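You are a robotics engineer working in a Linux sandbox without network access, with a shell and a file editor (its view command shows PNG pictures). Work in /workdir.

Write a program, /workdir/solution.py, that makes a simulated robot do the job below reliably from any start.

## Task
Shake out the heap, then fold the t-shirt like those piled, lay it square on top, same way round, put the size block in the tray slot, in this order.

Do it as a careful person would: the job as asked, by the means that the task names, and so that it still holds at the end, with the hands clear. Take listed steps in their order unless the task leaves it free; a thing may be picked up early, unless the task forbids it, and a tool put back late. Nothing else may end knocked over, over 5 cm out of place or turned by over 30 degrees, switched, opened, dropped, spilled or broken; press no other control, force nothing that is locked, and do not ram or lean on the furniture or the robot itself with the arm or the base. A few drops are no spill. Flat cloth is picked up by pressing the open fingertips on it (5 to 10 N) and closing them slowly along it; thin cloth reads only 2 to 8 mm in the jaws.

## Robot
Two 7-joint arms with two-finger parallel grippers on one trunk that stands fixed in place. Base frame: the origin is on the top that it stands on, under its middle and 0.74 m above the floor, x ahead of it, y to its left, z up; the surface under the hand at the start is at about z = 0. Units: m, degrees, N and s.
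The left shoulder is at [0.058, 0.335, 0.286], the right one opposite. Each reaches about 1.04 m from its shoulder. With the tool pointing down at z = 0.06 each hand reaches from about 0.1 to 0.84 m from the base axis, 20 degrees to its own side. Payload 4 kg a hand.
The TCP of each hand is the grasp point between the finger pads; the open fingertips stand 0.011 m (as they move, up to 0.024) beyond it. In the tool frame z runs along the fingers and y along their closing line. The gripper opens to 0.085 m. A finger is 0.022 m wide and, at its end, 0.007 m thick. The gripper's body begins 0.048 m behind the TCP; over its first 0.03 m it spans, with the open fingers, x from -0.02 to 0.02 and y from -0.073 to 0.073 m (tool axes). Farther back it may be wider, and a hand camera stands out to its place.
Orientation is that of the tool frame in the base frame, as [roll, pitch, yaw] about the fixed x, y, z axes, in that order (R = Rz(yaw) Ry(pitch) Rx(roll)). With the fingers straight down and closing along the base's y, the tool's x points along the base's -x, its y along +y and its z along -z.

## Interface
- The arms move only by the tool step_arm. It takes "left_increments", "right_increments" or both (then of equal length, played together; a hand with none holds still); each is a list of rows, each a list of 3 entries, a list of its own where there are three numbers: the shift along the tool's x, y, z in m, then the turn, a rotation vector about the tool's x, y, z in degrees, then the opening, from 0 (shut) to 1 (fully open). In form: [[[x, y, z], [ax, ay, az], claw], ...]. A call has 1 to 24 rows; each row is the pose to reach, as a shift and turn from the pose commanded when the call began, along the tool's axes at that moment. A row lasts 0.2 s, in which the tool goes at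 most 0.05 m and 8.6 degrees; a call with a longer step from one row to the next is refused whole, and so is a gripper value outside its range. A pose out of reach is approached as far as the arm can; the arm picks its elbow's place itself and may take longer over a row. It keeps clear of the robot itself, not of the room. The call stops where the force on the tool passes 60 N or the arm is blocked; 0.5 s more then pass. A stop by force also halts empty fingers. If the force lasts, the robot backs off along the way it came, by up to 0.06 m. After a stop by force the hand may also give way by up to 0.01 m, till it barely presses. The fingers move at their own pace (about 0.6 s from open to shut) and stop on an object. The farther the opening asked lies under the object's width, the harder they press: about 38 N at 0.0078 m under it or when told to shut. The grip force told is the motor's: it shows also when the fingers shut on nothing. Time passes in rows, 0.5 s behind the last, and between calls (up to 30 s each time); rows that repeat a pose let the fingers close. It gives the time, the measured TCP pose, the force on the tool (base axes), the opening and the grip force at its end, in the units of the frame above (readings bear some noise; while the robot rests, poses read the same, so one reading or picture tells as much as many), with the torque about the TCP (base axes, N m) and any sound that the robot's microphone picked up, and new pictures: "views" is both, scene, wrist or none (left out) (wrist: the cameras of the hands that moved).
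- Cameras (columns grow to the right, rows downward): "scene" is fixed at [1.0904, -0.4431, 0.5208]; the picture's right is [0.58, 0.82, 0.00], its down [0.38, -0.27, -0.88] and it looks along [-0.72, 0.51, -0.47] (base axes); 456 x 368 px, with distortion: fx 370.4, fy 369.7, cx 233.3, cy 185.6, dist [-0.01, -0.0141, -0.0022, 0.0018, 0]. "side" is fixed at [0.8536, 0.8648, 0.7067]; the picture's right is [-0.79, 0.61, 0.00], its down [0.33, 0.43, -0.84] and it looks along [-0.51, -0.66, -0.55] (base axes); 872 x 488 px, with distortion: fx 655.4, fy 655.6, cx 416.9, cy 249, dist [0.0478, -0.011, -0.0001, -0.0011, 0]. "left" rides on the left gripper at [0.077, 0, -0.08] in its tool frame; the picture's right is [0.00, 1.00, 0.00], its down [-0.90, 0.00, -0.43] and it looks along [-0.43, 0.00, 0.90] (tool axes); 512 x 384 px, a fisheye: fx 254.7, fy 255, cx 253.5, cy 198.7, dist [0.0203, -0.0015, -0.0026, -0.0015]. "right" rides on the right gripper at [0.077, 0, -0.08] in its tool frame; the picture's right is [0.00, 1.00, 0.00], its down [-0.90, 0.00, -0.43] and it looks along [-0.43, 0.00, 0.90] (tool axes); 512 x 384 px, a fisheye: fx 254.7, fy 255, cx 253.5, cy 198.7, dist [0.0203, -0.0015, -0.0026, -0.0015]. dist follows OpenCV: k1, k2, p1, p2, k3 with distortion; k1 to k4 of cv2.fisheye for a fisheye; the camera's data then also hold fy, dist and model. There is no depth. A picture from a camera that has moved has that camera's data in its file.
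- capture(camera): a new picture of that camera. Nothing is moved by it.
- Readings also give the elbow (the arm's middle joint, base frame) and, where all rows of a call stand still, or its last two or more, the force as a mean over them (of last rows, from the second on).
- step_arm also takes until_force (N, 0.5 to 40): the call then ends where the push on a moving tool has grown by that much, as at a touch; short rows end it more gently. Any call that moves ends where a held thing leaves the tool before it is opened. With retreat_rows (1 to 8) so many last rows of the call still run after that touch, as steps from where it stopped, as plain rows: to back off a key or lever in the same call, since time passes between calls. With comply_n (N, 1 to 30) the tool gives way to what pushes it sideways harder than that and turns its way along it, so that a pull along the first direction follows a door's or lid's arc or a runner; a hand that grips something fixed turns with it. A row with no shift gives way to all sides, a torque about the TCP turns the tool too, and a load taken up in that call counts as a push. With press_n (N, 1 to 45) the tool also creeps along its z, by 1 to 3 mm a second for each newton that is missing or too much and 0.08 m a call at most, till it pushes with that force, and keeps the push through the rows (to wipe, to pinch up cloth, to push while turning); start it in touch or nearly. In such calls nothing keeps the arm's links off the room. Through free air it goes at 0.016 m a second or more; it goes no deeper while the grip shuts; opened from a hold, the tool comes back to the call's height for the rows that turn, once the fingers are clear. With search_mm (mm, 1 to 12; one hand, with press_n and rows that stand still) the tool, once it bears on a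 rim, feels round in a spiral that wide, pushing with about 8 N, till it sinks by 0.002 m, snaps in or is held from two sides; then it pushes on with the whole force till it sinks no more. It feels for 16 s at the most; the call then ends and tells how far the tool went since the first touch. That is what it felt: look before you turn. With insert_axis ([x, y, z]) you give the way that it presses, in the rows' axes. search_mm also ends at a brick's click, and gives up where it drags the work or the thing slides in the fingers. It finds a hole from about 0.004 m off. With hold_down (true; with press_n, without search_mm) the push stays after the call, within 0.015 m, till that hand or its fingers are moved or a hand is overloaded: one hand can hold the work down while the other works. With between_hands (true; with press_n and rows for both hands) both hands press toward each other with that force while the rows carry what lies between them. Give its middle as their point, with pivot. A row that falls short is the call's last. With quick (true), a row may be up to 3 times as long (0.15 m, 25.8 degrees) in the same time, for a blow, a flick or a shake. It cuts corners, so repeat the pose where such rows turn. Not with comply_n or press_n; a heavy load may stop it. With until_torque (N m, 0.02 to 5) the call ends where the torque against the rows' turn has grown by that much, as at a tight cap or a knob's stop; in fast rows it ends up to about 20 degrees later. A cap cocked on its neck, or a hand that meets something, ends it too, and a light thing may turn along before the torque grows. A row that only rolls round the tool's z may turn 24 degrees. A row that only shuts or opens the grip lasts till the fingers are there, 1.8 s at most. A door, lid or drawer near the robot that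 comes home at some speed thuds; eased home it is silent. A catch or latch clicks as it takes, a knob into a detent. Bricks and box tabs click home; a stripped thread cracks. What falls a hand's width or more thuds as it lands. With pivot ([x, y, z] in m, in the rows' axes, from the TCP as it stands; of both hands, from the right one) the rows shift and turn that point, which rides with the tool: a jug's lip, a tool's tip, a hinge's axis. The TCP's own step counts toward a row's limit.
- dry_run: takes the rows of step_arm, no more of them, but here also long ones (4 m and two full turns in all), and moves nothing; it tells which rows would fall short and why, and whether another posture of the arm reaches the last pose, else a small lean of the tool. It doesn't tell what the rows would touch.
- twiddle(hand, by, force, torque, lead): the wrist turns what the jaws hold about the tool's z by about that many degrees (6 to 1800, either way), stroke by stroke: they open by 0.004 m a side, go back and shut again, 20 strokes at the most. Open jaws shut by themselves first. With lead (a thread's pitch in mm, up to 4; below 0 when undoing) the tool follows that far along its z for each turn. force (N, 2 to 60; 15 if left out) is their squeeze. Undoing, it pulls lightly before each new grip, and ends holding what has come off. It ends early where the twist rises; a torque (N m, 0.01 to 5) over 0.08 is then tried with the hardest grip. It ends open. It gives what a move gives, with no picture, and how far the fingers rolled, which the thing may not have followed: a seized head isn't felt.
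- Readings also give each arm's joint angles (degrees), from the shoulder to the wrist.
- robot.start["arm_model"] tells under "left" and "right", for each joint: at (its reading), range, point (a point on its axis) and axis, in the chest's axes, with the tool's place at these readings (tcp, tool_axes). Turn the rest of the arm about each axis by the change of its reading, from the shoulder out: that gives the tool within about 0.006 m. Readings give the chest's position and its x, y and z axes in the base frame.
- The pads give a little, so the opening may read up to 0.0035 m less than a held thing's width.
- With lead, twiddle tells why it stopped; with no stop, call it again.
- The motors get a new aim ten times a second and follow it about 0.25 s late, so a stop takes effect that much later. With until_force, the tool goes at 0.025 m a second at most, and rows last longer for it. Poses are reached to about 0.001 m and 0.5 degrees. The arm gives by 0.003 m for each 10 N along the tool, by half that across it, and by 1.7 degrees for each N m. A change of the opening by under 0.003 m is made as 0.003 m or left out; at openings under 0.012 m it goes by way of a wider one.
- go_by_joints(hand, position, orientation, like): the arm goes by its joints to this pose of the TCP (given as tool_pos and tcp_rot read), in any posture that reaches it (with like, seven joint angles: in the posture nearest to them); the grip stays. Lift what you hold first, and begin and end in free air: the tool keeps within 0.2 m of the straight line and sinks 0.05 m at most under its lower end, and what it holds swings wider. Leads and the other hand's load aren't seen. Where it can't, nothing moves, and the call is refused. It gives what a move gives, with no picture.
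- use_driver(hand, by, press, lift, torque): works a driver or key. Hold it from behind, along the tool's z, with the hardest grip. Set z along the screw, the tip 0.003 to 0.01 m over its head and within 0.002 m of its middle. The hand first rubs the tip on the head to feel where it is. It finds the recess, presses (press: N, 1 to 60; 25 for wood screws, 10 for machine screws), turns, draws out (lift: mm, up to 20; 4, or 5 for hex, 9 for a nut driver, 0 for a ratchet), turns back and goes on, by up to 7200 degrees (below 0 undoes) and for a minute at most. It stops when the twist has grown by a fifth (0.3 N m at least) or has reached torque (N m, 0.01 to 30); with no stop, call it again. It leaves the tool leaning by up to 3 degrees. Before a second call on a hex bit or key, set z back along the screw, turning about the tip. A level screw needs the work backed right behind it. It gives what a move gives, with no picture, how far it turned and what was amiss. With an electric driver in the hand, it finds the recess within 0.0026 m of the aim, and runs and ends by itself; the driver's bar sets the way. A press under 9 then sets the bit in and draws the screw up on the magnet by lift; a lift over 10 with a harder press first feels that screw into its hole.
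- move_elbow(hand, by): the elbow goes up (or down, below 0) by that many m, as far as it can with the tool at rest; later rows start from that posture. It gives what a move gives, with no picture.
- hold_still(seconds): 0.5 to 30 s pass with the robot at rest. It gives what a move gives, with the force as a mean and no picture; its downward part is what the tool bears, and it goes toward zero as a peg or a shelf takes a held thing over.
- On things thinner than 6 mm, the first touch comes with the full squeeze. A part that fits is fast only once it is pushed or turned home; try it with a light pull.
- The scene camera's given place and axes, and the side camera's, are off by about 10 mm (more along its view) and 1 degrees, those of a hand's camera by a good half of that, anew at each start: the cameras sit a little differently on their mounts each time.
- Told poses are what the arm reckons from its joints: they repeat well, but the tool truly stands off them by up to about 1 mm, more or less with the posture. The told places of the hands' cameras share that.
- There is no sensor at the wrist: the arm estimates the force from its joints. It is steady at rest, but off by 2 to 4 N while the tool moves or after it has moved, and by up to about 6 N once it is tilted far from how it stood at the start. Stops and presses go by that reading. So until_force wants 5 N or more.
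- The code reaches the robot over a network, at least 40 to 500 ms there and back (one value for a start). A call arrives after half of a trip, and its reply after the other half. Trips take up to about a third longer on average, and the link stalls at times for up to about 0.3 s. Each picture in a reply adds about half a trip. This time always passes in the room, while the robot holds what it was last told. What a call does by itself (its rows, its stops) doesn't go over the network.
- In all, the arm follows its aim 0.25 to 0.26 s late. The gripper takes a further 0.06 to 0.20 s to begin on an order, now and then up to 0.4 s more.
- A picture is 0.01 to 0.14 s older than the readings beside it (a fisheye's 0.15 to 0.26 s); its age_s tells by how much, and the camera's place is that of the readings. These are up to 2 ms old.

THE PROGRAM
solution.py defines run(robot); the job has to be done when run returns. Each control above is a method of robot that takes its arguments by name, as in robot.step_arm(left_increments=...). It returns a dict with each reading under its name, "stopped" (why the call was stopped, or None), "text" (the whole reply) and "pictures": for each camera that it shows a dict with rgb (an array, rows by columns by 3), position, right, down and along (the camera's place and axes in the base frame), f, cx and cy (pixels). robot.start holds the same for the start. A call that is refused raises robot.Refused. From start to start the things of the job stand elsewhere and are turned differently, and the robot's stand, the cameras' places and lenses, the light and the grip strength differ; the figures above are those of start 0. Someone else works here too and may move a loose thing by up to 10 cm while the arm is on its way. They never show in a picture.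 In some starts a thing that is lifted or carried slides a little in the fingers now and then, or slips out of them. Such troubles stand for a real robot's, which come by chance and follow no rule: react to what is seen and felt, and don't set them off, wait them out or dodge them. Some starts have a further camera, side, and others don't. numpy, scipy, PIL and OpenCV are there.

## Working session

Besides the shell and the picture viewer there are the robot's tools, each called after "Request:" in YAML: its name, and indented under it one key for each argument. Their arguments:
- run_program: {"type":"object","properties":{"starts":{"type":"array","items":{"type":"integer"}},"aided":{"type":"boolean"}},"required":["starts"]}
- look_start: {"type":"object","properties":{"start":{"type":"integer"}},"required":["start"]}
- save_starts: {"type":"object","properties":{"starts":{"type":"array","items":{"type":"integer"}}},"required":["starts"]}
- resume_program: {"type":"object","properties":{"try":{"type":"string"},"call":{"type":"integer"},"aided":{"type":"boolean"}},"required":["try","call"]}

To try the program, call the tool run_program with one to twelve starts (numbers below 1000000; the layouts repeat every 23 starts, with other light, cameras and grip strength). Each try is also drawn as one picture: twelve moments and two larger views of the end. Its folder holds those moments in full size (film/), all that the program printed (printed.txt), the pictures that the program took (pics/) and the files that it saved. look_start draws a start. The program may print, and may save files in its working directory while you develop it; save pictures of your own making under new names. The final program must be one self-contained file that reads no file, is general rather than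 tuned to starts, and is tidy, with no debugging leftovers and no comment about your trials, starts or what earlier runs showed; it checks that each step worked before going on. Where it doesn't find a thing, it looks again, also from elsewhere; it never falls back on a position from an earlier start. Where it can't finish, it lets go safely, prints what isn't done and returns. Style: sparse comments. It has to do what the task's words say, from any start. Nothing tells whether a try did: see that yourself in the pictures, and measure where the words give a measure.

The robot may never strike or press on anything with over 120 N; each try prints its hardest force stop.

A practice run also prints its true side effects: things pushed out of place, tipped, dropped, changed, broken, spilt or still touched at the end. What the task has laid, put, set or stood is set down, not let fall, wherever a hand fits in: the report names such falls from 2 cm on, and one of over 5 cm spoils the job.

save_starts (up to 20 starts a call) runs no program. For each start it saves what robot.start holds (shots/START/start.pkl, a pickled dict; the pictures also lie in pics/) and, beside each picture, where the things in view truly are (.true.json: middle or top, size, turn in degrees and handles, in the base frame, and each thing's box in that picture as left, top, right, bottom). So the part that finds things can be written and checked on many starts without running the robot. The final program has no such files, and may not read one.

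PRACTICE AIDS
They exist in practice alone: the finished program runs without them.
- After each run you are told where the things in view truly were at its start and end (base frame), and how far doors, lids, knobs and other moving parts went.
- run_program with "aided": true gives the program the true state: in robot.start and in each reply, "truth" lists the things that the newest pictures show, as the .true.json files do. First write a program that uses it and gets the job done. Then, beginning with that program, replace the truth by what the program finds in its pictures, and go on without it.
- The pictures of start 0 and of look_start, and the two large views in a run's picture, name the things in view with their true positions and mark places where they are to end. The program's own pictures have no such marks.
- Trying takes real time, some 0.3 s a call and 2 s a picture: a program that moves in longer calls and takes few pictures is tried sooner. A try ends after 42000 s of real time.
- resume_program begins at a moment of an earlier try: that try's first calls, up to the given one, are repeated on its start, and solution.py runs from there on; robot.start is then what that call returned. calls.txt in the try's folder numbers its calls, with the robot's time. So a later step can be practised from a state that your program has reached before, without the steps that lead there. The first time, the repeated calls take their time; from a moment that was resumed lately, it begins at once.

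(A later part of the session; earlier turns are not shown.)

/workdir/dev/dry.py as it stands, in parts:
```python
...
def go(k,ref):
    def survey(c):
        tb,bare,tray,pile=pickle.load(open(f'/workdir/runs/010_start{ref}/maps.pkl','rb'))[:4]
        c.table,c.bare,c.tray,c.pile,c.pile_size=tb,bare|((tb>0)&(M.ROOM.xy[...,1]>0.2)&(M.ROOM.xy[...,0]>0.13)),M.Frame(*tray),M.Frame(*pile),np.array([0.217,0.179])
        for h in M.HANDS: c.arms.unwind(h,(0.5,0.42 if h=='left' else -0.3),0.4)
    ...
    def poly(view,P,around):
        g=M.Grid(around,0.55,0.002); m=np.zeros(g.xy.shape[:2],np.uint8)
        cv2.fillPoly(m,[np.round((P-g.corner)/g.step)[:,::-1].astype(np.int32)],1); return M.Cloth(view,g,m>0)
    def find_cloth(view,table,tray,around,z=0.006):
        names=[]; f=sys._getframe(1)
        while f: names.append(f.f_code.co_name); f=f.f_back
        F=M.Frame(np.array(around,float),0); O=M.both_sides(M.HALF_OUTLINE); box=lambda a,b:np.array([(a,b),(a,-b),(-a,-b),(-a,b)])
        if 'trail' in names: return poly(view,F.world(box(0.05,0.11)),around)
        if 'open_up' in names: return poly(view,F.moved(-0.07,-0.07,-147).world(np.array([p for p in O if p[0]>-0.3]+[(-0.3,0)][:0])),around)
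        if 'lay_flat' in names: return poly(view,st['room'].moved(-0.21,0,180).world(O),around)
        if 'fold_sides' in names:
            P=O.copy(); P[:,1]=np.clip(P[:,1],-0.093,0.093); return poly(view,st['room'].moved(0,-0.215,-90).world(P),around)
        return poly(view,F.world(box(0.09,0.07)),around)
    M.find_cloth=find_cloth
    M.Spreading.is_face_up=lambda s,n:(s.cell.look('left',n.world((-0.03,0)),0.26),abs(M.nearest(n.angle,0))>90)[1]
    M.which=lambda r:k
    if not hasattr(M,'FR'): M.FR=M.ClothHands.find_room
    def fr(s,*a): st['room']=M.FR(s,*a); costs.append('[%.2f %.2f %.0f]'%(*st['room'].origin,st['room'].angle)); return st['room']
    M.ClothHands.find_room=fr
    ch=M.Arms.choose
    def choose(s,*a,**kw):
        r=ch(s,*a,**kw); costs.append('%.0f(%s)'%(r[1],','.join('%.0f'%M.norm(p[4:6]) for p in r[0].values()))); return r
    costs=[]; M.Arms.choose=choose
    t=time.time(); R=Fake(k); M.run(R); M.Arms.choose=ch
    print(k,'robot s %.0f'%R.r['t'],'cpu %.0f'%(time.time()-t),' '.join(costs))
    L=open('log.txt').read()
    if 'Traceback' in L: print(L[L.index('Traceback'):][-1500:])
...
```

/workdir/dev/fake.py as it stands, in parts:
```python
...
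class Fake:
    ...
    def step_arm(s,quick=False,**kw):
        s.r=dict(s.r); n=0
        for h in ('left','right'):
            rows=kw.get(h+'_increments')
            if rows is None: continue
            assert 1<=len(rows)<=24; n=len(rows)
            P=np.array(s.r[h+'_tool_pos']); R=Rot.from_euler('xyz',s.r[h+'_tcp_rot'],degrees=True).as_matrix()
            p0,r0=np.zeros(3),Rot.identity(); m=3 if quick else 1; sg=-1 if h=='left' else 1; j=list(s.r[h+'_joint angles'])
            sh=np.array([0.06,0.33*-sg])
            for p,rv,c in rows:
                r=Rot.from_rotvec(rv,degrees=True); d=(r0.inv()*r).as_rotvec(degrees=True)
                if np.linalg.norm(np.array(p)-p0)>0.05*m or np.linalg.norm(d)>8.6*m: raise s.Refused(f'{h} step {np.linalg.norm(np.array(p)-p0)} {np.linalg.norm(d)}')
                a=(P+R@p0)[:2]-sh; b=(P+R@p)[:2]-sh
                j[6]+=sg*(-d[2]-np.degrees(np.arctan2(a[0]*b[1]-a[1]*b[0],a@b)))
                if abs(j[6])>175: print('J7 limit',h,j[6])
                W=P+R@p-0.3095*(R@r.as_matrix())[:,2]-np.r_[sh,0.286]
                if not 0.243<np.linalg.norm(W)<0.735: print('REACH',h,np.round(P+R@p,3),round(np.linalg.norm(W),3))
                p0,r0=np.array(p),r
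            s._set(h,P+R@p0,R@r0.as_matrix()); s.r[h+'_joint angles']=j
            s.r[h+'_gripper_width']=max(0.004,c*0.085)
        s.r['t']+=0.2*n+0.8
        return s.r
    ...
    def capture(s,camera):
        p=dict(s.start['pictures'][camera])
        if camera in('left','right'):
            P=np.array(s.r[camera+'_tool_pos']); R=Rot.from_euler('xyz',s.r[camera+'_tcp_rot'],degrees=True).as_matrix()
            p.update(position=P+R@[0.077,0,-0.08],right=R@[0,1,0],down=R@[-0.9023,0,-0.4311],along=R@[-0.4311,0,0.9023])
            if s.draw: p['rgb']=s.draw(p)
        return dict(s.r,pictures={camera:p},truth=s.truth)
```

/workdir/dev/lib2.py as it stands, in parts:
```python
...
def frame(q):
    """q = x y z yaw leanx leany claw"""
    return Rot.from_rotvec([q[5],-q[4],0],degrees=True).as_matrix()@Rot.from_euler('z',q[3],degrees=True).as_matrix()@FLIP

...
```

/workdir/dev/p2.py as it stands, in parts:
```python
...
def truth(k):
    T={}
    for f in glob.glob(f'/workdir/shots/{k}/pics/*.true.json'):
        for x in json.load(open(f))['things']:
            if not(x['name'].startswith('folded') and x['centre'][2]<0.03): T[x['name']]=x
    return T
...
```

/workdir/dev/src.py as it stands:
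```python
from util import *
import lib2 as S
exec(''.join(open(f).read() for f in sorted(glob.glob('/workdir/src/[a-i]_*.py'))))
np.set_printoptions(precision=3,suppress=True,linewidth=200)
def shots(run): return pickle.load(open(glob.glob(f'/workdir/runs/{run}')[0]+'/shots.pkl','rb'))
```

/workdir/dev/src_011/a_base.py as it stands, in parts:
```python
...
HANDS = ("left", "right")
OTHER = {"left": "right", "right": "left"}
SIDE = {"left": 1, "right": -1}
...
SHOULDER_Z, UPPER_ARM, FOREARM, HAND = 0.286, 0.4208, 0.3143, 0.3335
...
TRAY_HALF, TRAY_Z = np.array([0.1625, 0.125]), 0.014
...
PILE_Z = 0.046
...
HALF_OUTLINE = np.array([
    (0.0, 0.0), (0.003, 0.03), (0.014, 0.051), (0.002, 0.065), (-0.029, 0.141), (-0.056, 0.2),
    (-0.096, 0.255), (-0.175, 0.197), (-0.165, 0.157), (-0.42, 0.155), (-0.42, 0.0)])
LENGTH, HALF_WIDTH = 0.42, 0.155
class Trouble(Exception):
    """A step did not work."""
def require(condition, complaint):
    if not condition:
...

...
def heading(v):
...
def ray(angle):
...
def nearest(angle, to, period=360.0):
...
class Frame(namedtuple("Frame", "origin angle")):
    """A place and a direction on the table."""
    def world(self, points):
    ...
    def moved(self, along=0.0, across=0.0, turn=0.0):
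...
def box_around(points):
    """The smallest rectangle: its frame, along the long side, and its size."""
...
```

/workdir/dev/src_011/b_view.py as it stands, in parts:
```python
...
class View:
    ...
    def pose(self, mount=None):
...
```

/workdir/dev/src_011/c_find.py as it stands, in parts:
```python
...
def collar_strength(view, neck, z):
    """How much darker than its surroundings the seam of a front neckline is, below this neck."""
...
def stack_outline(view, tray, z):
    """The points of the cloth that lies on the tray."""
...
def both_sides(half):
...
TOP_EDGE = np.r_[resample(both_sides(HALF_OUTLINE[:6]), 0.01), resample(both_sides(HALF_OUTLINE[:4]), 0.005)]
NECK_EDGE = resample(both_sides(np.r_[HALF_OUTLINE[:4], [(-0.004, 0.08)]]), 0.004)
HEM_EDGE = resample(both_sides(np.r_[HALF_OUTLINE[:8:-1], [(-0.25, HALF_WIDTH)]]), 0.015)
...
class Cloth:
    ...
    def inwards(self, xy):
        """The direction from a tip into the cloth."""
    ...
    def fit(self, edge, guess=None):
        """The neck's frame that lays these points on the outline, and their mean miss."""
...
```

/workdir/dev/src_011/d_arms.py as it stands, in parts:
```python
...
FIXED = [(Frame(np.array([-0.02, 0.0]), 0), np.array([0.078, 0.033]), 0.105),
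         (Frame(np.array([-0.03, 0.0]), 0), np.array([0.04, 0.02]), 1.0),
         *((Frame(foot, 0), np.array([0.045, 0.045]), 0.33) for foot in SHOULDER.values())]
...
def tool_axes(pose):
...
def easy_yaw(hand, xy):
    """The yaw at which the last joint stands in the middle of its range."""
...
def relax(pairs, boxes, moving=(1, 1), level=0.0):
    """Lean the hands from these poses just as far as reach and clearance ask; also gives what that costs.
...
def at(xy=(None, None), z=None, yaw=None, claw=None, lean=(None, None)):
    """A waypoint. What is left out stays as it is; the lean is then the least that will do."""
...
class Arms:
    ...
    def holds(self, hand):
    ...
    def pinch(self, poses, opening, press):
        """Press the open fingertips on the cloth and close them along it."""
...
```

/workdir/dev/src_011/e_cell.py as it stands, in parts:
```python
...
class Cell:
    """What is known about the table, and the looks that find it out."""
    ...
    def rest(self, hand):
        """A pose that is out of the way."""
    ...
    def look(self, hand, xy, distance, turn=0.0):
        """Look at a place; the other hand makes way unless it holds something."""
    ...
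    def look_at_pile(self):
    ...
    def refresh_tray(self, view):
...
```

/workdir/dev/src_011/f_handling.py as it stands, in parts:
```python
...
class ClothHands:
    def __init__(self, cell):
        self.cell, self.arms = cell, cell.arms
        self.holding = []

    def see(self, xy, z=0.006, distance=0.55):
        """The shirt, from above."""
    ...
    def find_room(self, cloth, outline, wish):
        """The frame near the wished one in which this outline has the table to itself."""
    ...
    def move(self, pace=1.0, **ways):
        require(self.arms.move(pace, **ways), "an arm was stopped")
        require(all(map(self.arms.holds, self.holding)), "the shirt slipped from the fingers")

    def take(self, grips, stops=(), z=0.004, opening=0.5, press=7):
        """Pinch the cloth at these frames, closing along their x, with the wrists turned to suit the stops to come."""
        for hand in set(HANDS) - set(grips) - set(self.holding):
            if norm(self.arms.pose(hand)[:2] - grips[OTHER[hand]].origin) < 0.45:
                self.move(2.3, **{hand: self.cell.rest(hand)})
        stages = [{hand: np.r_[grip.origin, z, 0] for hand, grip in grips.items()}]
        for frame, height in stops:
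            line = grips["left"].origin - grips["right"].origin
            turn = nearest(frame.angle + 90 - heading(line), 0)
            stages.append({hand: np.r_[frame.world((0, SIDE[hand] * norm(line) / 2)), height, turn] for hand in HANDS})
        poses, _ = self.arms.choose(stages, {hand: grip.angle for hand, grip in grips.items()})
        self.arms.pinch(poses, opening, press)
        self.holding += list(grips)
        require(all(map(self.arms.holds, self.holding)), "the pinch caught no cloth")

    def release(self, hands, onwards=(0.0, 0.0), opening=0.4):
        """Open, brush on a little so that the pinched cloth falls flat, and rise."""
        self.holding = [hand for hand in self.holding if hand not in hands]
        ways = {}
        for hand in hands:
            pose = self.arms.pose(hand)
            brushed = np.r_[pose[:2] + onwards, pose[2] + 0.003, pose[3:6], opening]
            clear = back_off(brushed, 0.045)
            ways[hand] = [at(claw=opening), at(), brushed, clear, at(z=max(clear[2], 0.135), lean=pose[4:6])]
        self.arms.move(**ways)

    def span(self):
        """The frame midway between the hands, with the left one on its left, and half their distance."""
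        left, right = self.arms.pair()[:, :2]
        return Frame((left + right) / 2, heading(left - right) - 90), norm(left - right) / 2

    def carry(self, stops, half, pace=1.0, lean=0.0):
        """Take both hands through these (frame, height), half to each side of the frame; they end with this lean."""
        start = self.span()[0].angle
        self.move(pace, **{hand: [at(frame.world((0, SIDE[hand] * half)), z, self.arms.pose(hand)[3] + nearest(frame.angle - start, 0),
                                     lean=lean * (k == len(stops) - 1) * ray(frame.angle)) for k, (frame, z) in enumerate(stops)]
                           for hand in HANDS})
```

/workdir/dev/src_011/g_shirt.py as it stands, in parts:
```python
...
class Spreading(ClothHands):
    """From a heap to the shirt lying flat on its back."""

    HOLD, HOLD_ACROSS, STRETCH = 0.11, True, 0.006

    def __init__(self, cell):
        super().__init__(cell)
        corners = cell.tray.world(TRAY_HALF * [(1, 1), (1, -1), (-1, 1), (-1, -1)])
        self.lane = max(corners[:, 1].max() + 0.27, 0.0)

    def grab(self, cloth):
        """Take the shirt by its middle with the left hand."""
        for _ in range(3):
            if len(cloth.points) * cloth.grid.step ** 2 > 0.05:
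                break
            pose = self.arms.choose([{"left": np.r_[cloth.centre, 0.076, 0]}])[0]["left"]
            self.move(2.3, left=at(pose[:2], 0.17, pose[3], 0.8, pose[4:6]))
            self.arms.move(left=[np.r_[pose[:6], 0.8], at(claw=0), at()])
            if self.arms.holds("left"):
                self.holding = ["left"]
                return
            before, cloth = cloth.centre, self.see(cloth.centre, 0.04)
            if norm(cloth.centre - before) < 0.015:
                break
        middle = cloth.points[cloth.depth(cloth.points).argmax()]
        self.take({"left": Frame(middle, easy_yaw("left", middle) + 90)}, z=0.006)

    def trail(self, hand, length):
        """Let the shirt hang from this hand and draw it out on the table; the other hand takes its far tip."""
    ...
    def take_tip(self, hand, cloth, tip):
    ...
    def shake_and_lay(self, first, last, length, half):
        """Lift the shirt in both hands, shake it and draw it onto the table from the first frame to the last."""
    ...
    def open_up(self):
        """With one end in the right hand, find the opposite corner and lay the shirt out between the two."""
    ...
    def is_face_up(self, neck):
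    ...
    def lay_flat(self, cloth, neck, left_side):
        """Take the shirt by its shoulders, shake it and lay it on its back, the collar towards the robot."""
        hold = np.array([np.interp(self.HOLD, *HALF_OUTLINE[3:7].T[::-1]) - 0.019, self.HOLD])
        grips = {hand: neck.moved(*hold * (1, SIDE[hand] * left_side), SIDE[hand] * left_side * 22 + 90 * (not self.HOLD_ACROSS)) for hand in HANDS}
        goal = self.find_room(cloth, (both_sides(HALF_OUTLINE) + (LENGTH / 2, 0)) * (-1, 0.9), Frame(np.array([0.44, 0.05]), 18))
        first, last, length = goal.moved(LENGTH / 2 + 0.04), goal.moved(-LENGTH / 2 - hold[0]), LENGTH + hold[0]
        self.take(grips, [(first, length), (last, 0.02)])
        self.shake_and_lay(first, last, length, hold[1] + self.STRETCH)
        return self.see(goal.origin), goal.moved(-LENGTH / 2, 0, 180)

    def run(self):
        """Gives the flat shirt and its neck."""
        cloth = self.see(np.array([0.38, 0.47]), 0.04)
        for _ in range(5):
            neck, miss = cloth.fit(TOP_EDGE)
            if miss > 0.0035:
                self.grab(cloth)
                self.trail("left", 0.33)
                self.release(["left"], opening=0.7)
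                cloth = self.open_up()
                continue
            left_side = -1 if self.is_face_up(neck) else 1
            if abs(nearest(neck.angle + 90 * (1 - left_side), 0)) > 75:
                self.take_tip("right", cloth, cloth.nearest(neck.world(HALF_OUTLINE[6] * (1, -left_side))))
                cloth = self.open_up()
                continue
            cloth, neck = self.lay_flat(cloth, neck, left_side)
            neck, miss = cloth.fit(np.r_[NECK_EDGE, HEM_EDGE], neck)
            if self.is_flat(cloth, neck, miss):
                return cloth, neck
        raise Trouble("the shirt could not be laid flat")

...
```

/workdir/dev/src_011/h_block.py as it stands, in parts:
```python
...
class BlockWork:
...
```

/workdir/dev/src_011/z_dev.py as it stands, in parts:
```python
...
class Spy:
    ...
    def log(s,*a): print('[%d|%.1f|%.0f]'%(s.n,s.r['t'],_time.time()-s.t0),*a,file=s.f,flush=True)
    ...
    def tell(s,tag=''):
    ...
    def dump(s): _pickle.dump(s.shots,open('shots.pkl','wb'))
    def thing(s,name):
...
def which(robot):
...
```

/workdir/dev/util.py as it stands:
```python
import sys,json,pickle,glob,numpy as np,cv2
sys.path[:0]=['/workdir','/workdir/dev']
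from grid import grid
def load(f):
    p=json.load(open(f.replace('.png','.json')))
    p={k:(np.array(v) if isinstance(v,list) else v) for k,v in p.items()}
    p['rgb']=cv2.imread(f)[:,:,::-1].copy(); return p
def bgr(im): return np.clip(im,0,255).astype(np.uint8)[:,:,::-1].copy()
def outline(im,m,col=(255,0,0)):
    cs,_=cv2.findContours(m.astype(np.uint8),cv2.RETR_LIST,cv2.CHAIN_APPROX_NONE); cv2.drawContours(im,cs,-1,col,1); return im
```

```bash
cd /workdir && python - <<'E'
import re
p='src/f_handling.py'; s=open(p).read()
s=s.replace('''        self.holding = []

    def see(''','''        corners = cell.tray.world(TRAY_HALF * [(1, 1), (1, -1), (-1, 1), (-1, -1)])
        self.lane = max(corners[:, 1].max() + 0.27, 0.0)  # the y along which the table is free

    def shut(self):
        return [hand for hand in HANDS if self.arms.claw[hand] == 0]

    def see(''')
s=s.replace('''map(self.arms.holds, self.holding)''','''map(self.arms.holds, self.shut())''')
s=s.replace('''set(grips) - set(self.holding)''','''set(grips) - set(self.shut())''')
s=s.replace('''        poses, _ = self.arms.choose(stages, {hand: grip.angle for hand, grip in grips.items()})
        self.arms.pinch(poses, opening, press)
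        self.holding += list(grips)
''','''        poses, _ = self.arms.choose(stages, {hand: grip.angle for hand, grip in grips.items()}, yaws=yaws)
        self.arms.pinch(poses, opening, press)
''')
s=s.replace('opening=0.5, press=7):','opening=0.5, press=7, yaws=None):')
s=s.replace('''        self.holding = [hand for hand in self.holding if hand not in hands]
''','')
s=s.replace('''    def span(self):''','''    def put_down(self):
        """Let go; a shirt that hangs from a hand is first lowered onto the free part of the table."""
        keeper = next((hand for hand in HANDS if self.arms.holds(hand) and self.arms.pose(hand)[2] > 0.08), None)
        self.release([hand for hand in HANDS if hand != keeper])
        if keeper:
            self.arms.move(2, **{keeper: [at(z=0.45), at((0.33, self.lane), 0.45)], OTHER[keeper]: self.cell.rest(OTHER[keeper])})
            self.arms.move(**{keeper: at((0.5, self.lane + 0.05), 0.05)})
            self.release([keeper], opening=0.7)

    def span(self):''')
i=s.index('    def carry(')
s=s[:i]+'''    def carry(self, stops, half, pace=1.0, roll=0.0):
        """Take both hands through these (frame, height), half to each side of the frame, the fingers rolled inwards."""
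        start = self.span()[0].angle
        self.move(pace, **{hand: [at(frame.world((0, SIDE[hand] * half)), z, self.arms.pose(hand)[3] + nearest(frame.angle - start, 0),
                                     lean=roll * ray(frame.angle - SIDE[hand] * 90)) for frame, z in stops]
                           for hand in HANDS})
'''
open(p,'w').write(s)

p='src/g_shirt.py'; s=open(p).read()
a=s.index('    HOLD, HOLD_ACROSS'); b=s.index('    def grab(')
s=s[:a]+'''    HOLD = np.array([-0.043, 0.13])  # where a shoulder is pinched, from the neck

'''+s[b:]
s=s.replace('''                self.holding = ["left"]
''','')
a=s.index('        hold = np.array([np.interp'); b=s.index('    def run(self):')
s=s[:a]+'''        down, out = self.HOLD
        grips = {hand: neck.moved(down, SIDE[hand] * left_side * out, SIDE[hand] * left_side * 22) for hand in HANDS}
        goal = self.find_room(cloth, (both_sides(HALF_OUTLINE) + (LENGTH / 2, 0)) * (-1, 0.9), Frame(np.array([0.44, 0.05]), 18))
        first, last, length = goal.moved(LENGTH / 2 + 0.04), goal.moved(-LENGTH / 2 - down), LENGTH + down
        self.take(grips, [(first, length), (last, 0.02)])
        self.shake_and_lay(first, last, length, out + 0.006)
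        return self.see(goal.origin), goal.moved(-LENGTH / 2, 0, 180)

'''+s[b:]
a=s.index('    def run(self):')
s=s[:a]+'''    def run(self, cloth):
        """Gives the flat shirt and its neck."""
        for _ in range(4):
            neck, miss = cloth.fit(TOP_EDGE)
            if miss > 0.0035:
                self.grab(cloth)
                self.trail("left", 0.33)
                self.release(["left"], opening=0.7)
                cloth = self.open_up()
                continue
            left_side = -1 if self.is_face_up(neck) else 1
            if abs(nearest(neck.angle + 90 * (1 - left_side), 0)) > 75:
                self.take_tip("right", cloth, cloth.nearest(neck.world(HALF_OUTLINE[6] * (1, -left_side))))
                cloth = self.open_up()
                continue
            cloth, neck = self.lay_flat(cloth, neck, left_side)
            neck, miss = cloth.fit(np.r_[NECK_EDGE, HEM_EDGE], neck)
            if miss < 0.005 and self.is_face_up(neck):
                return cloth, neck
        raise Trouble("the shirt could not be laid flat")


# ---------------------------------------------------------------- folding and stacking

class Folding(ClothHands):
    WIDTH, FOLDED = 0.174, 0.212
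    IN_PADS = 0.017  # so much of a pinched crease is between the fingers
    INSET, ROLL = 0.03, 0

    def zigzag(self, goal, floor):
        """The stops that lay a shirt, hung by one side crease, down one way and back over itself."""
        turn = 0.16 - 1.5 * self.WIDTH - self.IN_PADS
        return [(goal.moved(turn + 0.23), floor + 0.37), (goal.moved(turn), floor + 0.16), (goal.moved(self.WIDTH / 2 - 0.015), floor + 0.02)]

    def fold_sides(self, cloth, neck):
        """Lift the shirt along one side's crease, so that this side hangs behind the front.

        Laid down one way and then back, the front comes to lie over both sides. Gives the strip's neck.
        """
        half, hem = self.WIDTH / 2, cloth.fit(HEM_EDGE, neck)[0]
        neck = cloth.fit(NECK_EDGE, neck)[0]
        grips = {"right": neck.moved(-0.025, half, 90), "left": hem.moved(0.018 - LENGTH, half, 90)}
        outline = both_sides(np.array([(0.11, 0), (0.11, 0.22), (-0.12, 0.22), (-0.12, 0)]))
        goal = self.find_room(cloth, outline, Frame(np.array([0.46, 0.0]), -60))
        stops = self.zigzag(goal, 0.0)
        self.take(grips, stops)
        start, reach = self.span()
        reach += 0.003
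        self.carry([(start, 0.12), stops[0]], reach, 1.5)
        self.carry([(stops[0][0], stops[0][1] + dz) for dz in (0.05, 0.05, -0.01, -0.01, 0.05, 0.05, 0, 0, 0, 0, 0)], reach, 2)
        self.carry(stops[1:], reach, 0.65)
        self.release(HANDS, 0.02 * ray(goal.angle), 0.3)
        return goal.moved(0, -reach - 0.024, -90)

    def take_strip(self, neck, stops):
        """Pinch all layers of the strip at both ends of the crease that halves it."""
        for opening in (0.65, 0.8, 0.8):
            strip = self.see(neck.world((-LENGTH / 2, 0)), 0.008, 0.48)
            box, size = box_around(strip.points)
            neck, miss = strip.fit(NECK_EDGE[np.abs(NECK_EDGE[:, 1]) < 0.066], neck)
            self.check_strip(strip, box, size, neck, miss)
            crease = Frame(neck.origin, nearest(box.angle, neck.angle, 180) + 180).moved(self.FOLDED)
            local = crease.local(strip.points)
            across = local[np.abs(local[:, 0]) < 0.015, 1]
            grips = {"left": crease.moved(0, across.max() - self.INSET), "right": crease.moved(0, across.min() + self.INSET)}
            self.take(grips, stops, 0.006, opening, 9, yaws=180)
            if min(map(self.arms.width, HANDS)) > 0.0052:
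                return
            self.release(HANDS)
        raise Trouble("the pinch did not catch all layers")

    def check_strip(self, strip, box, size, neck, miss):
        require(np.abs(size - (LENGTH + 0.018, self.WIDTH + 0.008)).max() < 0.025 and miss < 0.004
                and abs(box.local(neck.origin)[1]) < 0.022, "the sides were not folded neatly")

    def stack(self, neck):
        """Lift the strip across its middle, which folds it in half, and draw it onto the pile."""
        self.cell.look_at_pile()
        last, length = self.cell.pile.moved(-0.085, 0, 180), self.FOLDED - self.IN_PADS + 0.014
        first, z = last.moved(-length - 0.02), PILE_Z + length + 0.02
        self.take_strip(neck, [(first, z), (last, PILE_Z + 0.025)])
        start, half = self.span()
        self.carry([(start, 0.1), (start, z)], half + 0.002, 0.8, self.ROLL)
        self.carry([(first, z)] * 3, half + 0.002, 1.0, self.ROLL)
        self.carry([(first.moved(0.02), z - 0.025), (last, PILE_Z + 0.025)], half + 0.002, 0.6, self.ROLL)
        self.release(HANDS, 0.02 * ray(last.angle), 0.35)

    def flaws(self):
        """How far the stacked shirt is off: its size, its edges and its collar."""
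        cell = self.cell
        pile = Frame(cell.tray.local(cell.pile.origin), cell.pile.angle - cell.tray.angle)
        view = cell.look("right", cell.pile.origin, 0.42)
        cell.refresh_tray(view)
        cell.pile = cell.tray.moved(*pile.origin, pile.angle)
        points = stack_outline(view, cell.tray, PILE_Z + 0.012)
        require(points is not None, "the pile was not seen")
        local = cell.pile.local(points)
        low, high = local.min(0), local.max(0)
        middle = (low[1] + high[1]) / 2
        collars = [collar_strength(view, cell.pile.moved(high[0] - 0.014, middle + side), PILE_Z + 0.02) for side in (-0.024, 0, 0.024)]
        return low, high, high - low, len(points) * 0.0015 ** 2 / (high - low).prod(), collars

    def take_off(self):
        """Bring the shirt from the pile back to the table."""
        self.take({"right": self.cell.pile.moved(-0.03)}, z=PILE_Z + 0.012, opening=0.65)
        self.move(right=at(z=0.15))
        self.put_down()
'''
open(p,'w').write(s)
E
cat > src/x4.py <<'E'

# A: width, inset, roll      B: width
VAR={0:('A',0.174,0.025,20), 2:('A',0.174,0.047,0), 7:('A',0.174,0.036,0), 9:('A',0.174,0.036,25), 15:('A',0.16,0.028,0), 17:('A',0.162,0.036,20),
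     22:('A',0.174,0.025,35), 13:('A',0.18,0.05,25),
     1:('B',0.178,0.21), 5:('B',0.17,0.205), 12:('B',0.17,0.21), 19:('B',0.178,0.205)}
def watch(tag,kw):
    if tag.startswith('carry<stack'): return ('scene',)
    if tag.startswith('carry<order_two'): return ('scene','side')
    return ()
def order_two(F,spy,cloth,neck):
    hem=cloth.fit(HEM_EDGE,neck)[0]
    crease=Frame(neck.origin,heading(hem.world((-LENGTH,0))-neck.origin)).moved(F.FOLDED)
    goal=F.find_room(cloth,both_sides(np.array([(0.12,0),(0.12,0.17),(-0.14,0.2),(-0.14,0)])),Frame(np.array([0.44,0.1]),-20))
    last,length=goal.moved(0.085),F.FOLDED-F.IN_PADS+0.014
    first,z=last.moved(-length-0.03),length+0.02
    F.take({h:crease.moved(0,SIDE[h]*0.128) for h in HANDS},[(first,z),(last,0.02)],0.004,0.5,8)
    start,half=F.span()
    F.carry([(start,0.1),(first,z),(first,z),(first,z)],half+0.003,0.9)
    F.carry([(first.moved(0.02),z-0.025),(last,0.02)],half+0.003,0.6)
    F.release(HANDS,0.02*ray(last.angle),0.35)
    cloth=F.see(goal.origin,0.008,0.48); spy.tell('half')
    L=goal.local(cloth.points); far=L[L[:,0]>L[:,0].max()-0.07]; box,size=box_around(goal.world(far))
    ang=nearest(box.angle+90,goal.angle,180); end=Frame(box.origin,ang).moved(size[1]/2)
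    x=spy.thing('orange club t-shirt'); neck=Frame(np.array(x['neck'][:2]),ang+180); c=F.WIDTH/2
    spy.log('half',end,size,neck,end.local(neck.origin))
    goal=F.cell.pile.moved(0,0,-90); stops=F.zigzag(goal.moved(0,-0.006),PILE_Z)
    F.take({'left':neck.moved(-0.04,-c,90),'right':end.moved(-0.024,c,90)},stops,0.006,0.65,9)
    start,reach=F.span(); reach+=0.002
    F.carry([(start,0.12),(start,0.38),stops[0]],reach,1.3)
    F.carry([(stops[0][0],stops[0][1]+dz) for dz in (0.04,0.04,-0.01,-0.01,0,0,0,0,0)],reach,2)
    F.carry(stops[1:2],reach,0.65)
    F.carry([(stops[2][0],stops[2][1]+0.005)],reach,0.65)
    F.release(HANDS,0.02*ray(goal.angle),0.35)
def run(robot):
    k=which(robot); spy=Spy(robot); cell=Cell(spy); A=spy.arms=cell.arms; spy.watch=watch; spy.limit=9000
    var=VAR[k]
    try:
        cell.survey(); spy.log('tray',cell.tray,'pile',cell.pile,cell.pile_size,'block',cell.block,'mount',cell.mount['right']*1000,cell.mount['left']*1000)
        _pickle.dump((cell.table,cell.bare,tuple(cell.tray),tuple(cell.pile),cell.mount),open('maps.pkl','wb'))
        S=Spreading(cell); F=Folding(cell)
        F.check_strip=lambda strip,box,size,neck,miss:(spy.tell('strip'),spy.log('strip',size,miss,box.local(neck.origin)))
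        for _ in range(3):
            try:
                cloth,neck=S.run(S.see(np.array([0.38,0.47]),0.04)); spy.tell('flat')
                F.WIDTH=var[1]
                if var[0]=='A':
                    F.INSET,F.ROLL=var[2:]
                    F.stack(F.fold_sides(cloth,neck))
                else:
                    F.FOLDED=var[2]; order_two(F,spy,cloth,neck)
                break
            except Trouble as e: spy.log('TROUBLE',e); print(e); S.put_down()
        r=F.flaws(); spy.log('flaws',r); print(r); spy.capture(camera='scene'); spy.capture(camera='side'); spy.tell('stacked')
        spy.limit=1e9
        if k in (15,22,12) and _time.time()-spy.t0<7500:
            F.take_off(); S.see(np.array([0.38,0.47]),0.04)
        else: BlockWork(cell).run()
        print('done')
    except Exception:
        spy.log(_tb.format_exc()); print('EXC')
    spy.dump()
E
python - <<'E'
p='/workdir/dev/dry.py'; s=open(p).read()
s=s.replace("""        if 'fold_sides' in names:""","""        if 'order_two' in names:
            P=O.copy(); P[:,0]=np.clip(P[:,0],-0.21,1); N=st['room'].moved(-0.11,0,180); R.truth[:]=[dict(name='orange club t-shirt',neck=[*N.origin,0])]
            return poly(view,N.world(P),around)
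        if 'take_strip' in names:""")
s=s.replace("    M.which=lambda r:k\n","    M.which=lambda r:k\n    M.Cell.look_at_pile=lambda c:c.look('right',c.tray.origin,0.42)\n    M.Folding.flaws=lambda f:(f.cell.look('right',f.cell.pile.origin,0.42),0)[1]\n    M.BlockWork.run=lambda b:0\n")
open(p,'w').write(s)
p='/workdir/dev/fake.py'; s=open(p).read()
s=s.replace("max(0.004,c*0.085)","max(0.006,c*0.085)")
open(p,'w').write(s)
E
./mk.sh x4 && (python dev/dry.py 0 2 7 9 15 17 & python dev/dry.py 22 13 1 5 12 19; wait)
```

```text
0
done
0 robot s 103 cpu 3 0(0) 0(0) 1(0) [0.40 0.17 18] 4(0,0) [0.46 0.12 -60] 3(0,0) 3(4,4)
0
done
2 robot s 105 cpu 3 0(0) 0(0) 1(0) [0.39 0.18 18] 4(0,0) [0.46 0.14 -60] 2(0,0) 6(14,13)
REACH left [ 0.525 -0.383  0.091] 0.736
REACH left [ 0.525 -0.383  0.091] 0.736
REACH left [ 0.525 -0.383  0.091] 0.736
0
done
7 robot s 105 cpu 3 0(0) 0(0) 0(0) [0.42 0.05 18] 2(0,0) [0.42 0.00 -60] 1(0,0) 15(14,45)
0
done
9 robot s 106 cpu 3 0(0) 0(0) 0(0) [0.47 0.15 18] 4(0,0) [0.51 0.15 -60] 1(0,0) 4(11,6)
0
done
15 robot s 122 cpu 3 0(0) 0(0) 1(0) [0.45 0.12 18] 3(0,0) [0.50 0.10 -60] 1(0,0) 4(6,4) 0(1)
0
done
17 robot s 104 cpu 3 0(0) 0(0) 1(0) [0.39 0.18 18] 4(0,0) [0.44 0.14 -60] 35(0,0) 4(11,6)
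0
done
22 robot s 122 cpu 4 0(0) 0(0) 0(0) [0.40 0.29 18] 5(0,0) [0.42 0.23 -60] 8(0,0) 2(4,4) 0(0)
0
done
13 robot s 103 cpu 3 0(0) 0(0) 1(0) [0.44 0.07 18] 9(0,0) [0.46 0.00 -60] 1(0,0) 15(16,13)
0
done
1 robot s 103 cpu 4 0(0) 0(0) 1(0) [0.44 0.24 18] 6(0,0) [0.42 0.21 -20] 1(0,0) 13(12,9)
0
done
5 robot s 102 cpu 3 0(0) 0(0) 1(0) [0.44 0.26 18] 5(0,0) [0.44 0.22 -20] 1(0,0) 18(8,11)
REACH left [ 0.447 -0.331  0.435] 0.748
REACH left [ 0.449 -0.359  0.437] 0.766
REACH left [ 0.449 -0.357  0.438] 0.747
REACH left [ 0.448 -0.356  0.473] 0.74
REACH left [ 0.446 -0.358  0.476] 0.76
REACH left [ 0.448 -0.356  0.475] 0.738
REACH left [ 0.448 -0.356  0.475] 0.738
REACH left [ 0.446 -0.358  0.476] 0.76
REACH left [ 0.448 -0.356  0.472] 0.741
REACH left [ 0.45  -0.357  0.428] 0.743
REACH left [ 0.449 -0.359  0.427] 0.761
REACH left [ 0.45  -0.357  0.425] 0.739
REACH left [ 0.45  -0.357  0.425] 0.739
REACH left [ 0.449 -0.359  0.427] 0.761
REACH left [ 0.45  -0.357  0.426] 0.738
REACH left [ 0.45  -0.357  0.435] 0.745
REACH left [ 0.449 -0.359  0.437] 0.766
REACH left [ 0.449 -0.357  0.436] 0.747
REACH left [ 0.449 -0.357  0.436] 0.747
REACH left [ 0.449 -0.359  0.437] 0.766
REACH left [ 0.449 -0.357  0.436] 0.747
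REACH left [ 0.449 -0.357  0.436] 0.747
REACH left [ 0.449 -0.359  0.437] 0.766
REACH left [ 0.449 -0.357  0.436] 0.747
REACH left [ 0.449 -0.357  0.436] 0.747
REACH left [ 0.449 -0.359  0.437] 0.766
REACH left [ 0.449 -0.357  0.436] 0.747
REACH left [ 0.449 -0.357  0.436] 0.747
REACH left [ 0.449 -0.359  0.437] 0.766
REACH left [ 0.449 -0.362  0.433] 0.76
REACH left [ 0.45  -0.364  0.43 ] 0.753
REACH left [ 0.45  -0.367  0.427] 0.746
REACH left [ 0.451 -0.369  0.423] 0.74
0
done
12 robot s 134 cpu 3 0(0) 0(0) 0(0) [0.44 0.05 18] 3(0,0) [0.44 0.10 -20] 2(0,0) 447(0,0) 0(0)
0
done
19 robot s 101 cpu 3 0(0) 0(0) 1(0) [0.45 0.12 18] 3(0,0) [0.44 0.15 -20] 2(0,0) 2(6,1)
```

```bash
cd /workdir && python dev/dry.py 17 >/dev/null; grep -A2 -E "carry<fold_sides|pinch<take \(9|carry<stack" /tmp/dry/log.txt | grep -v "^--" | tail -32 | cut -c1-120;  python dev/dry.py 7 >/dev/null; grep -A2 -E "pinch<take \(9|carry<stack" /tmp/dry/log.txt | grep -v "^--" | tail -12 | cut -c1-160
```

```text
       r [0.427, 0.145, 0.006, -75.384, 0.0, 0.0, 0.0] F [0.0, 0.0, 0.0] w 0.006 j [4, 18, 0, 63, 0, 99, 52]
[13|17.0|0]  release<go (5)   
[19|28.4|1]  pinch<take (9) {'press_n': 7}  
       l [0.42, 0.375, 0.006, -93.689, 0.0, -0.0, 0.0] F [0.0, 0.0, 0.0] w 0.006 j [-12, 19, 0, 62, 0, 99, -79]
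[20|30.2|1]  carry<shake_and_lay (5) {'quick': True}  
[30|49.0|1]  pinch<take (9) {'press_n': 7}  
       l [0.384, 0.251, 0.006, -259.041, -0.0, -0.0, 0.0] F [0.0, 0.0, 0.0] w 0.006 j [-12, 19, 0, 62, 0, 99, 65]
       r [0.526, 0.032, 0.006, -35.041, 0.0, 0.0, 0.0] F [0.0, 0.0, 0.0] w 0.006 j [4, 18, 0, 63, 0, 99, 107]
[41|69.4|2]  pinch<take (9) {'press_n': 7}  
       l [0.599, 0.168, 0.006, -161.968, 0.0, -0.0, 0.0] F [0.0, 0.0, 0.0] w 0.006 j [-12, 19, 0, 62, 0, 99, -35]
       r [0.237, 0.05, 0.006, -162.437, 0.0, -0.0, 0.0] F [0.0, 0.0, 0.0] w 0.006 j [4, 18, 0, 63, 0, 99, -47]
[42|71.6|2]  carry<fold_sides (7) {'quick': True}  
       l [0.672, 0.119, 0.37, -149.946, 7.571, -3.146, 0.0] F [0.0, 0.0, 0.0] w 0.006 j [-12, 19, 0, 62, 0, 99, -49]
       r [0.338, -0.074, 0.37, -150.414, 0.0, -0.0, 0.0] F [0.0, 0.0, 0.0] w 0.006 j [4, 18, 0, 63, 0, 99, -12]
[43|74.6|3]  carry<fold_sides (11) {'quick': True}  
       l [0.672, 0.119, 0.37, -149.938, 7.571, -3.146, 0.0] F [0.0, 0.0, 0.0] w 0.006 j [-12, 19, 0, 62, 0, 99, -49]
       r [0.338, -0.074, 0.37, -150.407, 0.0, -0.0, 0.0] F [0.0, 0.0, 0.0] w 0.006 j [4, 18, 0, 63, 0, 99, -12]
[44|79.0|3]  carry<fold_sides (18)   
       l [0.64, 0.174, 0.02, -149.931, 0.0, -0.0, 0.0] F [0.0, 0.0, 0.0] w 0.006 j [-12, 19, 0, 62, 0, 99, -45]
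       r [0.306, -0.019, 0.02, -150.399, 0.0, -0.0, 0.0] F [0.0, 0.0, 0.0] w 0.006 j [4, 18, 0, 63, 0, 99, -21]
[52|91.8|3]  pinch<take (9) {'press_n': 9}  
       l [0.407, 0.184, 0.01, -60.101, 5.531, -9.62, 0.0] F [0.0, 0.0, 0.0] w 0.006 j [-12, 19, 0, 62, 0, 99, -142]
       r [0.466, 0.082, 0.009, -60.101, -3.097, 5.386, 0.0] F [0.0, 0.0, 0.0] w 0.006 j [4, 18, 0, 63, 0, 99, 76]
[53|94.2|3]  carry<stack (8)   
       l [0.406, 0.186, 0.275, -60.101, 9.96, -17.343, 0.0] F [0.0, 0.0, 0.0] w 0.006 j [-12, 19, 0, 62, 0, 99, -142]
       r [0.467, 0.081, 0.275, -60.101, -9.96, 17.343, 0.0] F [0.0, 0.0, 0.0] w 0.006 j [4, 18, 0, 63, 0, 99, 76]
[55|96.8|3]  carry<stack (9)   
       l [0.396, -0.117, 0.275, -92.677, -0.936, -19.978, 0.0] F [0.0, 0.0, 0.0] w 0.006 j [-12, 19, 0, 62, 0, 99, -142]
       r [0.39, -0.238, 0.275, -92.677, 0.936, 19.978, 0.0] F [0.0, 0.0, 0.0] w 0.006 j [4, 18, 0, 63, 0, 99, 76]
[57|100.0|3]  carry<stack (12)   
       l [0.625, -0.127, 0.071, -92.66, -0.936, -19.978, 0.0] F [0.0, 0.0, 0.0] w 0.006 j [-12, 19, 0, 62, 0, 99, -128]
       r [0.619, -0.249, 0.071, -92.66, 0.936, 19.978, 0.0] F [0.0, 0.0, 0.0] w 0.006 j [4, 18, 0, 63, 0, 99, 83]
[52|89.8|3]  pinch<take (9) {'press_n': 9}  
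       l [0.388, 0.048, 0.011, -240.101, -6.982, 12.195, 0.0] F [0.0, 0.0, 0.0] w 0.006 j [-12, 19, 0, 62, 0, 99, 19]
       r [0.45, -0.06, 0.015, -60.101, -22.433, 39.015, 0.0] F [0.0, 0.0, 0.0] w 0.006 j [4, 18, 0, 63, 0, 99, 88]
[53|93.0|3]  carry<stack (12)   
       l [0.387, 0.049, 0.275, -240.101, -10.238, -9.368, 0.0] F [0.0, 0.0, 0.0] w 0.006 j [-12, 19, 0, 62, 0, 99, 22]
       r [0.451, -0.062, 0.275, -60.101, 7.765, 13.802, 0.0] F [0.0, 0.0, 0.0] w 0.006 j [4, 18, 0, 63, 0, 99, 93]
[55|96.4|3]  carry<stack (13)   
       l [0.31, -0.401, 0.275, -266.286, 16.169, -17.408, 0.0] F [0.0, 0.0, 0.0] w 0.006 j [-12, 19, 0, 62, 0, 99, 23]
       r [0.318, -0.529, 0.275, -86.286, -10.033, -3.328, 0.0] F [0.0, 0.0, 0.0] w 0.006 j [4, 18, 0, 63, 0, 99, 134]
[57|100.0|3]  carry<stack (14)   
       l [0.539, -0.386, 0.071, -266.27, 34.813, -7.692, 0.0] F [0.0, 0.0, 0.0] w 0.006 j [-12, 19, 0, 62, 0, 99, 42]
       r [0.547, -0.514, 0.071, -86.27, 6.727, 0.553, 0.0] F [0.0, 0.0, 0.0] w 0.006 j [4, 18, 0, 63, 0, 99, 118]
```

```bash
cd /workdir && cat > dev/combo.py <<'E'
from src import *
def ev(pile,crease,half):
    last=pile.moved(-0.085,0,180); first=last.moved(-0.229)
    for yl in (-60,-240):
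      for yr in (-60,-240):
        P=[];tw=[]
        for f,z in((crease,0.006),(first,0.275),(last,0.071)):
            t=nearest(f.angle-crease.angle,0)
            P.append([np.r_[f.world((0,SIDE[h]*half)),z,y+t,0,0,0] for h,y in(('left',yl),('right',yr))])
        P,c=relax(np.array(P),FIXED,(1,1),np.array([1,0,0.]))
        for p in P: tw.append([round(p[i,3]-easy_yaw(h,(p[i,:3]-HAND*tool_axes(p[i])[:,2])[:2])) for i,h in enumerate(HANDS)])
        print('  ',yl,yr,np.round(c,1),'leans',np.round(P[:,:,4:6]).astype(int).reshape(3,4).tolist(),'twist',tw)
for name,pile,cr in(('7',Frame(np.array([0.458,-0.456]),184),(0.42,0)),('12',Frame(np.array([0.528,-0.485]),183),(0.46,0)),('13',Frame(np.array([0.517,-0.342]),182),(0.46,0)),('2',Frame(np.array([0.529,-0.2]),174),(0.46,0.14)),('15',Frame(np.array([0.25,-0.2]),137),(0.5,0.1))):
  for half in (0.06,0.045):
    print(name,half); ev(pile,Frame(np.array(cr),30),half)
E
python dev/combo.py
```

```text
7 0.06
   -60 -60 [0.9 2.7 4.8] leans [[5, -8, -3, 5], [8, -21, 0, -5], [18, -21, 15, -5]] twist [[157, 89], [166, 127], [152, 115]]
   -60 -240 [0.  2.2 4.4] leans [[0, -1, 0, 1], [7, -21, 0, 0], [14, -23, 0, 0]] twist [[160, -95], [165, -49], [150, -66]]
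   -240 -60 [ 8.9 18.3 75.4] leans [[-5, 9, -22, 38], [22, -16, 44, -1], [23, -17, 41, -1]] twist [[-17, 111], [-7, 176], [-25, 127]]
   -240 -240 [  21.     2.8 1870.4] leans [[-8, 14, -11, 19], [6, -21, 0, 0], [51, 9, 52, 10]] twist [[-16, -81], [-16, -49], [-12, -41]]
7 0.045
   -60 -60 [ 1.9 14.  21.5] leans [[7, -13, -7, 12], [24, -18, 35, 10], [25, -20, 12, 2]] twist [[156, 92], [174, 168], [156, 117]]
   -60 -240 [4.9 2.8 5.7] leans [[2, -4, -1, 1], [6, -24, 1, -1], [16, -25, 16, -11]] twist [[160, -96], [165, -52], [151, -71]]
   -240 -60 [  25.4   13.7 4719.6] leans [[-9, 15, -29, 51], [23, -19, 46, 10], [52, 7, 51, 12]] twist [[-16, 115], [-7, 179], [-12, 138]]
   -240 -240 [ 345.8   14.6 4354.5] leans [[-10, 18, -16, 29], [24, -19, 47, -1], [50, 11, 51, 14]] twist [[-15, -75], [-6, -1], [-12, -40]]
12 0.06
   -60 -60 [ 0.9 11.4 71.8] leans [[5, -8, -3, 5], [23, -23, 14, -14], [33, -23, 31, -15]] twist [[154, 91], [166, 123], [152, 111]]
   -60 -240 [0.  4.1 7.5] leans [[0, -1, 0, 1], [11, -28, 0, 0], [23, -33, 0, 0]] twist [[157, -93], [160, -53], [146, -66]]
   -240 -60 [  8.9 512.7 888.1] leans [[-5, 9, -22, 38], [37, -12, 50, -1], [50, -9, 33, 0]] twist [[-20, 112], [-7, 164], [-20, 122]]
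   -240 -240 [  21.     4.3 3781.5] leans [[-8, 14, -11, 19], [11, -28, 0, 0], [52, 6, 52, 8]] twist [[-19, -79], [-20, -53], [-17, -47]]
12 0.045
   -60 -60 [  1.9 253.1 319.8] leans [[7, -13, -7, 12], [31, -21, 27, -6], [43, -22, 39, -7]] twist [[153, 95], [170, 138], [156, 117]]
   -60 -240 [ 4.9  5.1 11.1] leans [[2, -4, -1, 1], [11, -31, 4, -7], [26, -34, 9, -23]] twist [[156, -94], [160, -58], [148, -80]]
   -240 -60 [  25.4  788.  7042.2] leans [[-9, 15, -29, 51], [37, -15, 47, 5], [52, 5, 51, 9]] twist [[-19, 115], [-7, 164], [-17, 132]]
   -240 -240 [ 345.8  368.5 7827.5] leans [[-10, 18, -16, 29], [38, -16, 50, 0], [50, 11, 51, 13]] twist [[-18, -74], [-7, -16], [-17, -46]]
13 0.06
   -60 -60 [0.9 1.4 3.3] leans [[5, -8, -3, 5], [-3, -12, 8, 2], [8, -17, 13, -3]] twist [[154, 91], [151, 110], [138, 98]]
   -60 -240 [0.  0.7 4.3] leans [[0, -1, 0, 1], [2, -8, 0, 0], [11, -14, 0, 0]] twist [[157, -93], [154, -74], [140, -81]]
   -240 -60 [ 8.9 19.  30.6] leans [[-5, 9, -22, 38], [19, 0, 47, 14], [12, -14, 33, 3]] twist [[-20, 112], [-16, 156], [-40, 105]]
   -240 -240 [ 21.   10.6 280.3] leans [[-8, 14, -11, 19], [21, 1, 13, 14], [48, 14, 51, 18]] twist [[-19, -79], [-15, -55], [-21, -59]]
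13 0.045
   -60 -60 [ 1.9 16.2  2.4] leans [[7, -13, -7, 12], [2, -39, 3, -14], [10, -18, -2, 8]] twist [[153, 95], [146, 88], [139, 103]]
   -60 -240 [4.9 0.5 6.2] leans [[2, -4, -1, 1], [4, -10, 0, 0], [11, -17, 2, -2]] twist [[156, -94], [156, -77], [140, -83]]
   -240 -60 [  25.4  299.2 1364.2] leans [[-9, 15, -29, 51], [34, 5, 22, 28], [49, 12, 46, 26]] twist [[-19, 115], [-9, 140], [-21, 123]]
   -240 -240 [ 345.8  107.9 1525.2] leans [[-10, 18, -16, 29], [36, 6, 32, 27], [45, 14, 46, 19]] twist [[-18, -74], [-8, -34], [-22, -62]]
2 0.06
   -60 -60 [0.9 0.9 3.9] leans [[5, -8, -3, 5], [-1, -14, 1, 1], [-1, -9, 9, 3]] twist [[135, 79], [132, 70], [121, 79]]
   -60 -240 [0.  0.  4.8] leans [[0, -1, 0, 1], [0, -1, 0, 1], [3, -4, 0, 0]] twist [[140, -104], [138, -110], [124, -102]]
   -240 -60 [  8.9 390.6  16.5] leans [[-5, 9, -22, 38], [-5, 7, 6, 14], [0, -7, 28, 3]] twist [[-34, 98], [-42, 83], [-58, 77]]
   -240 -240 [21.  19.2 15.9] leans [[-8, 14, -11, 19], [1, 15, 5, 21], [16, 10, 19, 18]] twist [[-32, -92], [-37, -90], [-47, -91]]
2 0.045
   -60 -60 [1.9 8.5 1.9] leans [[7, -13, -7, 12], [-4, -40, -1, -13], [-2, -15, 2, 14]] twist [[133, 82], [120, 56], [120, 84]]
   -60 -240 [4.9 3.1 0.8] leans [[2, -4, -1, 1], [4, -3, -4, 2], [4, -6, 0, 0]] twist [[139, -105], [140, -111], [125, -104]]
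   -240 -60 [  25.4 2247.6   49.7] leans [[-9, 15, -29, 51], [26, 0, 30, 8], [23, 14, 28, 53]] twist [[-31, 102], [-28, 64], [-43, 107]]
   -240 -240 [345.8 226.1 663.2] leans [[-10, 18, -16, 29], [9, 18, 11, 33], [19, 12, 21, 19]] twist [[-30, -88], [-32, -79], [-45, -92]]
15 0.06
   -60 -60 [0.9 1.  3.7] leans [[5, -8, -3, 5], [-7, -8, 4, 3], [-17, -5, -4, 1]] twist [[139, 84], [111, -36], [100, 42]]
   -60 -240 [0.  0.  0.6] leans [[0, -1, 0, 1], [-1, -1, 0, 0], [-1, -2, -4, 1]] twist [[143, -98], [119, -210], [107, -138]]
   -240 -60 [ 8.9 10.7 25.9] leans [[-5, 9, -22, 38], [17, 3, 38, 24], [1, 11, 9, 43]] twist [[-32, 103], [-47, -112], [-68, 97]]
   -240 -240 [21.   6.4 16.7] leans [[-8, 14, -11, 19], [14, -2, 23, 7], [-1, 17, 0, 28]] twist [[-30, -87], [-50, -253], [-68, -101]]
15 0.045
   -60 -60 [ 1.9 14.  16.2] leans [[7, -13, -7, 12], [-25, -31, -9, -11], [-18, -21, -2, -1]] twist [[137, 87], [90, -21], [96, 35]]
   -60 -240 [4.9 0.8 0.8] leans [[2, -4, -1, 1], [-5, -8, -3, -1], [-9, -2, -2, -1]] twist [[143, -99], [115, -204], [105, -144]]
   -240 -60 [ 25.4  62.4 108.5] leans [[-9, 15, -29, 51], [18, 1, 45, 28], [-3, 17, 15, 51]] twist [[-29, 106], [-45, -116], [-68, 103]]
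   -240 -240 [345.8 409.7 193. ] leans [[-10, 18, -16, 29], [23, 7, 32, 15], [-3, 16, 2, 33]] twist [[-28, -83], [-41, -270], [-68, -99]]
```

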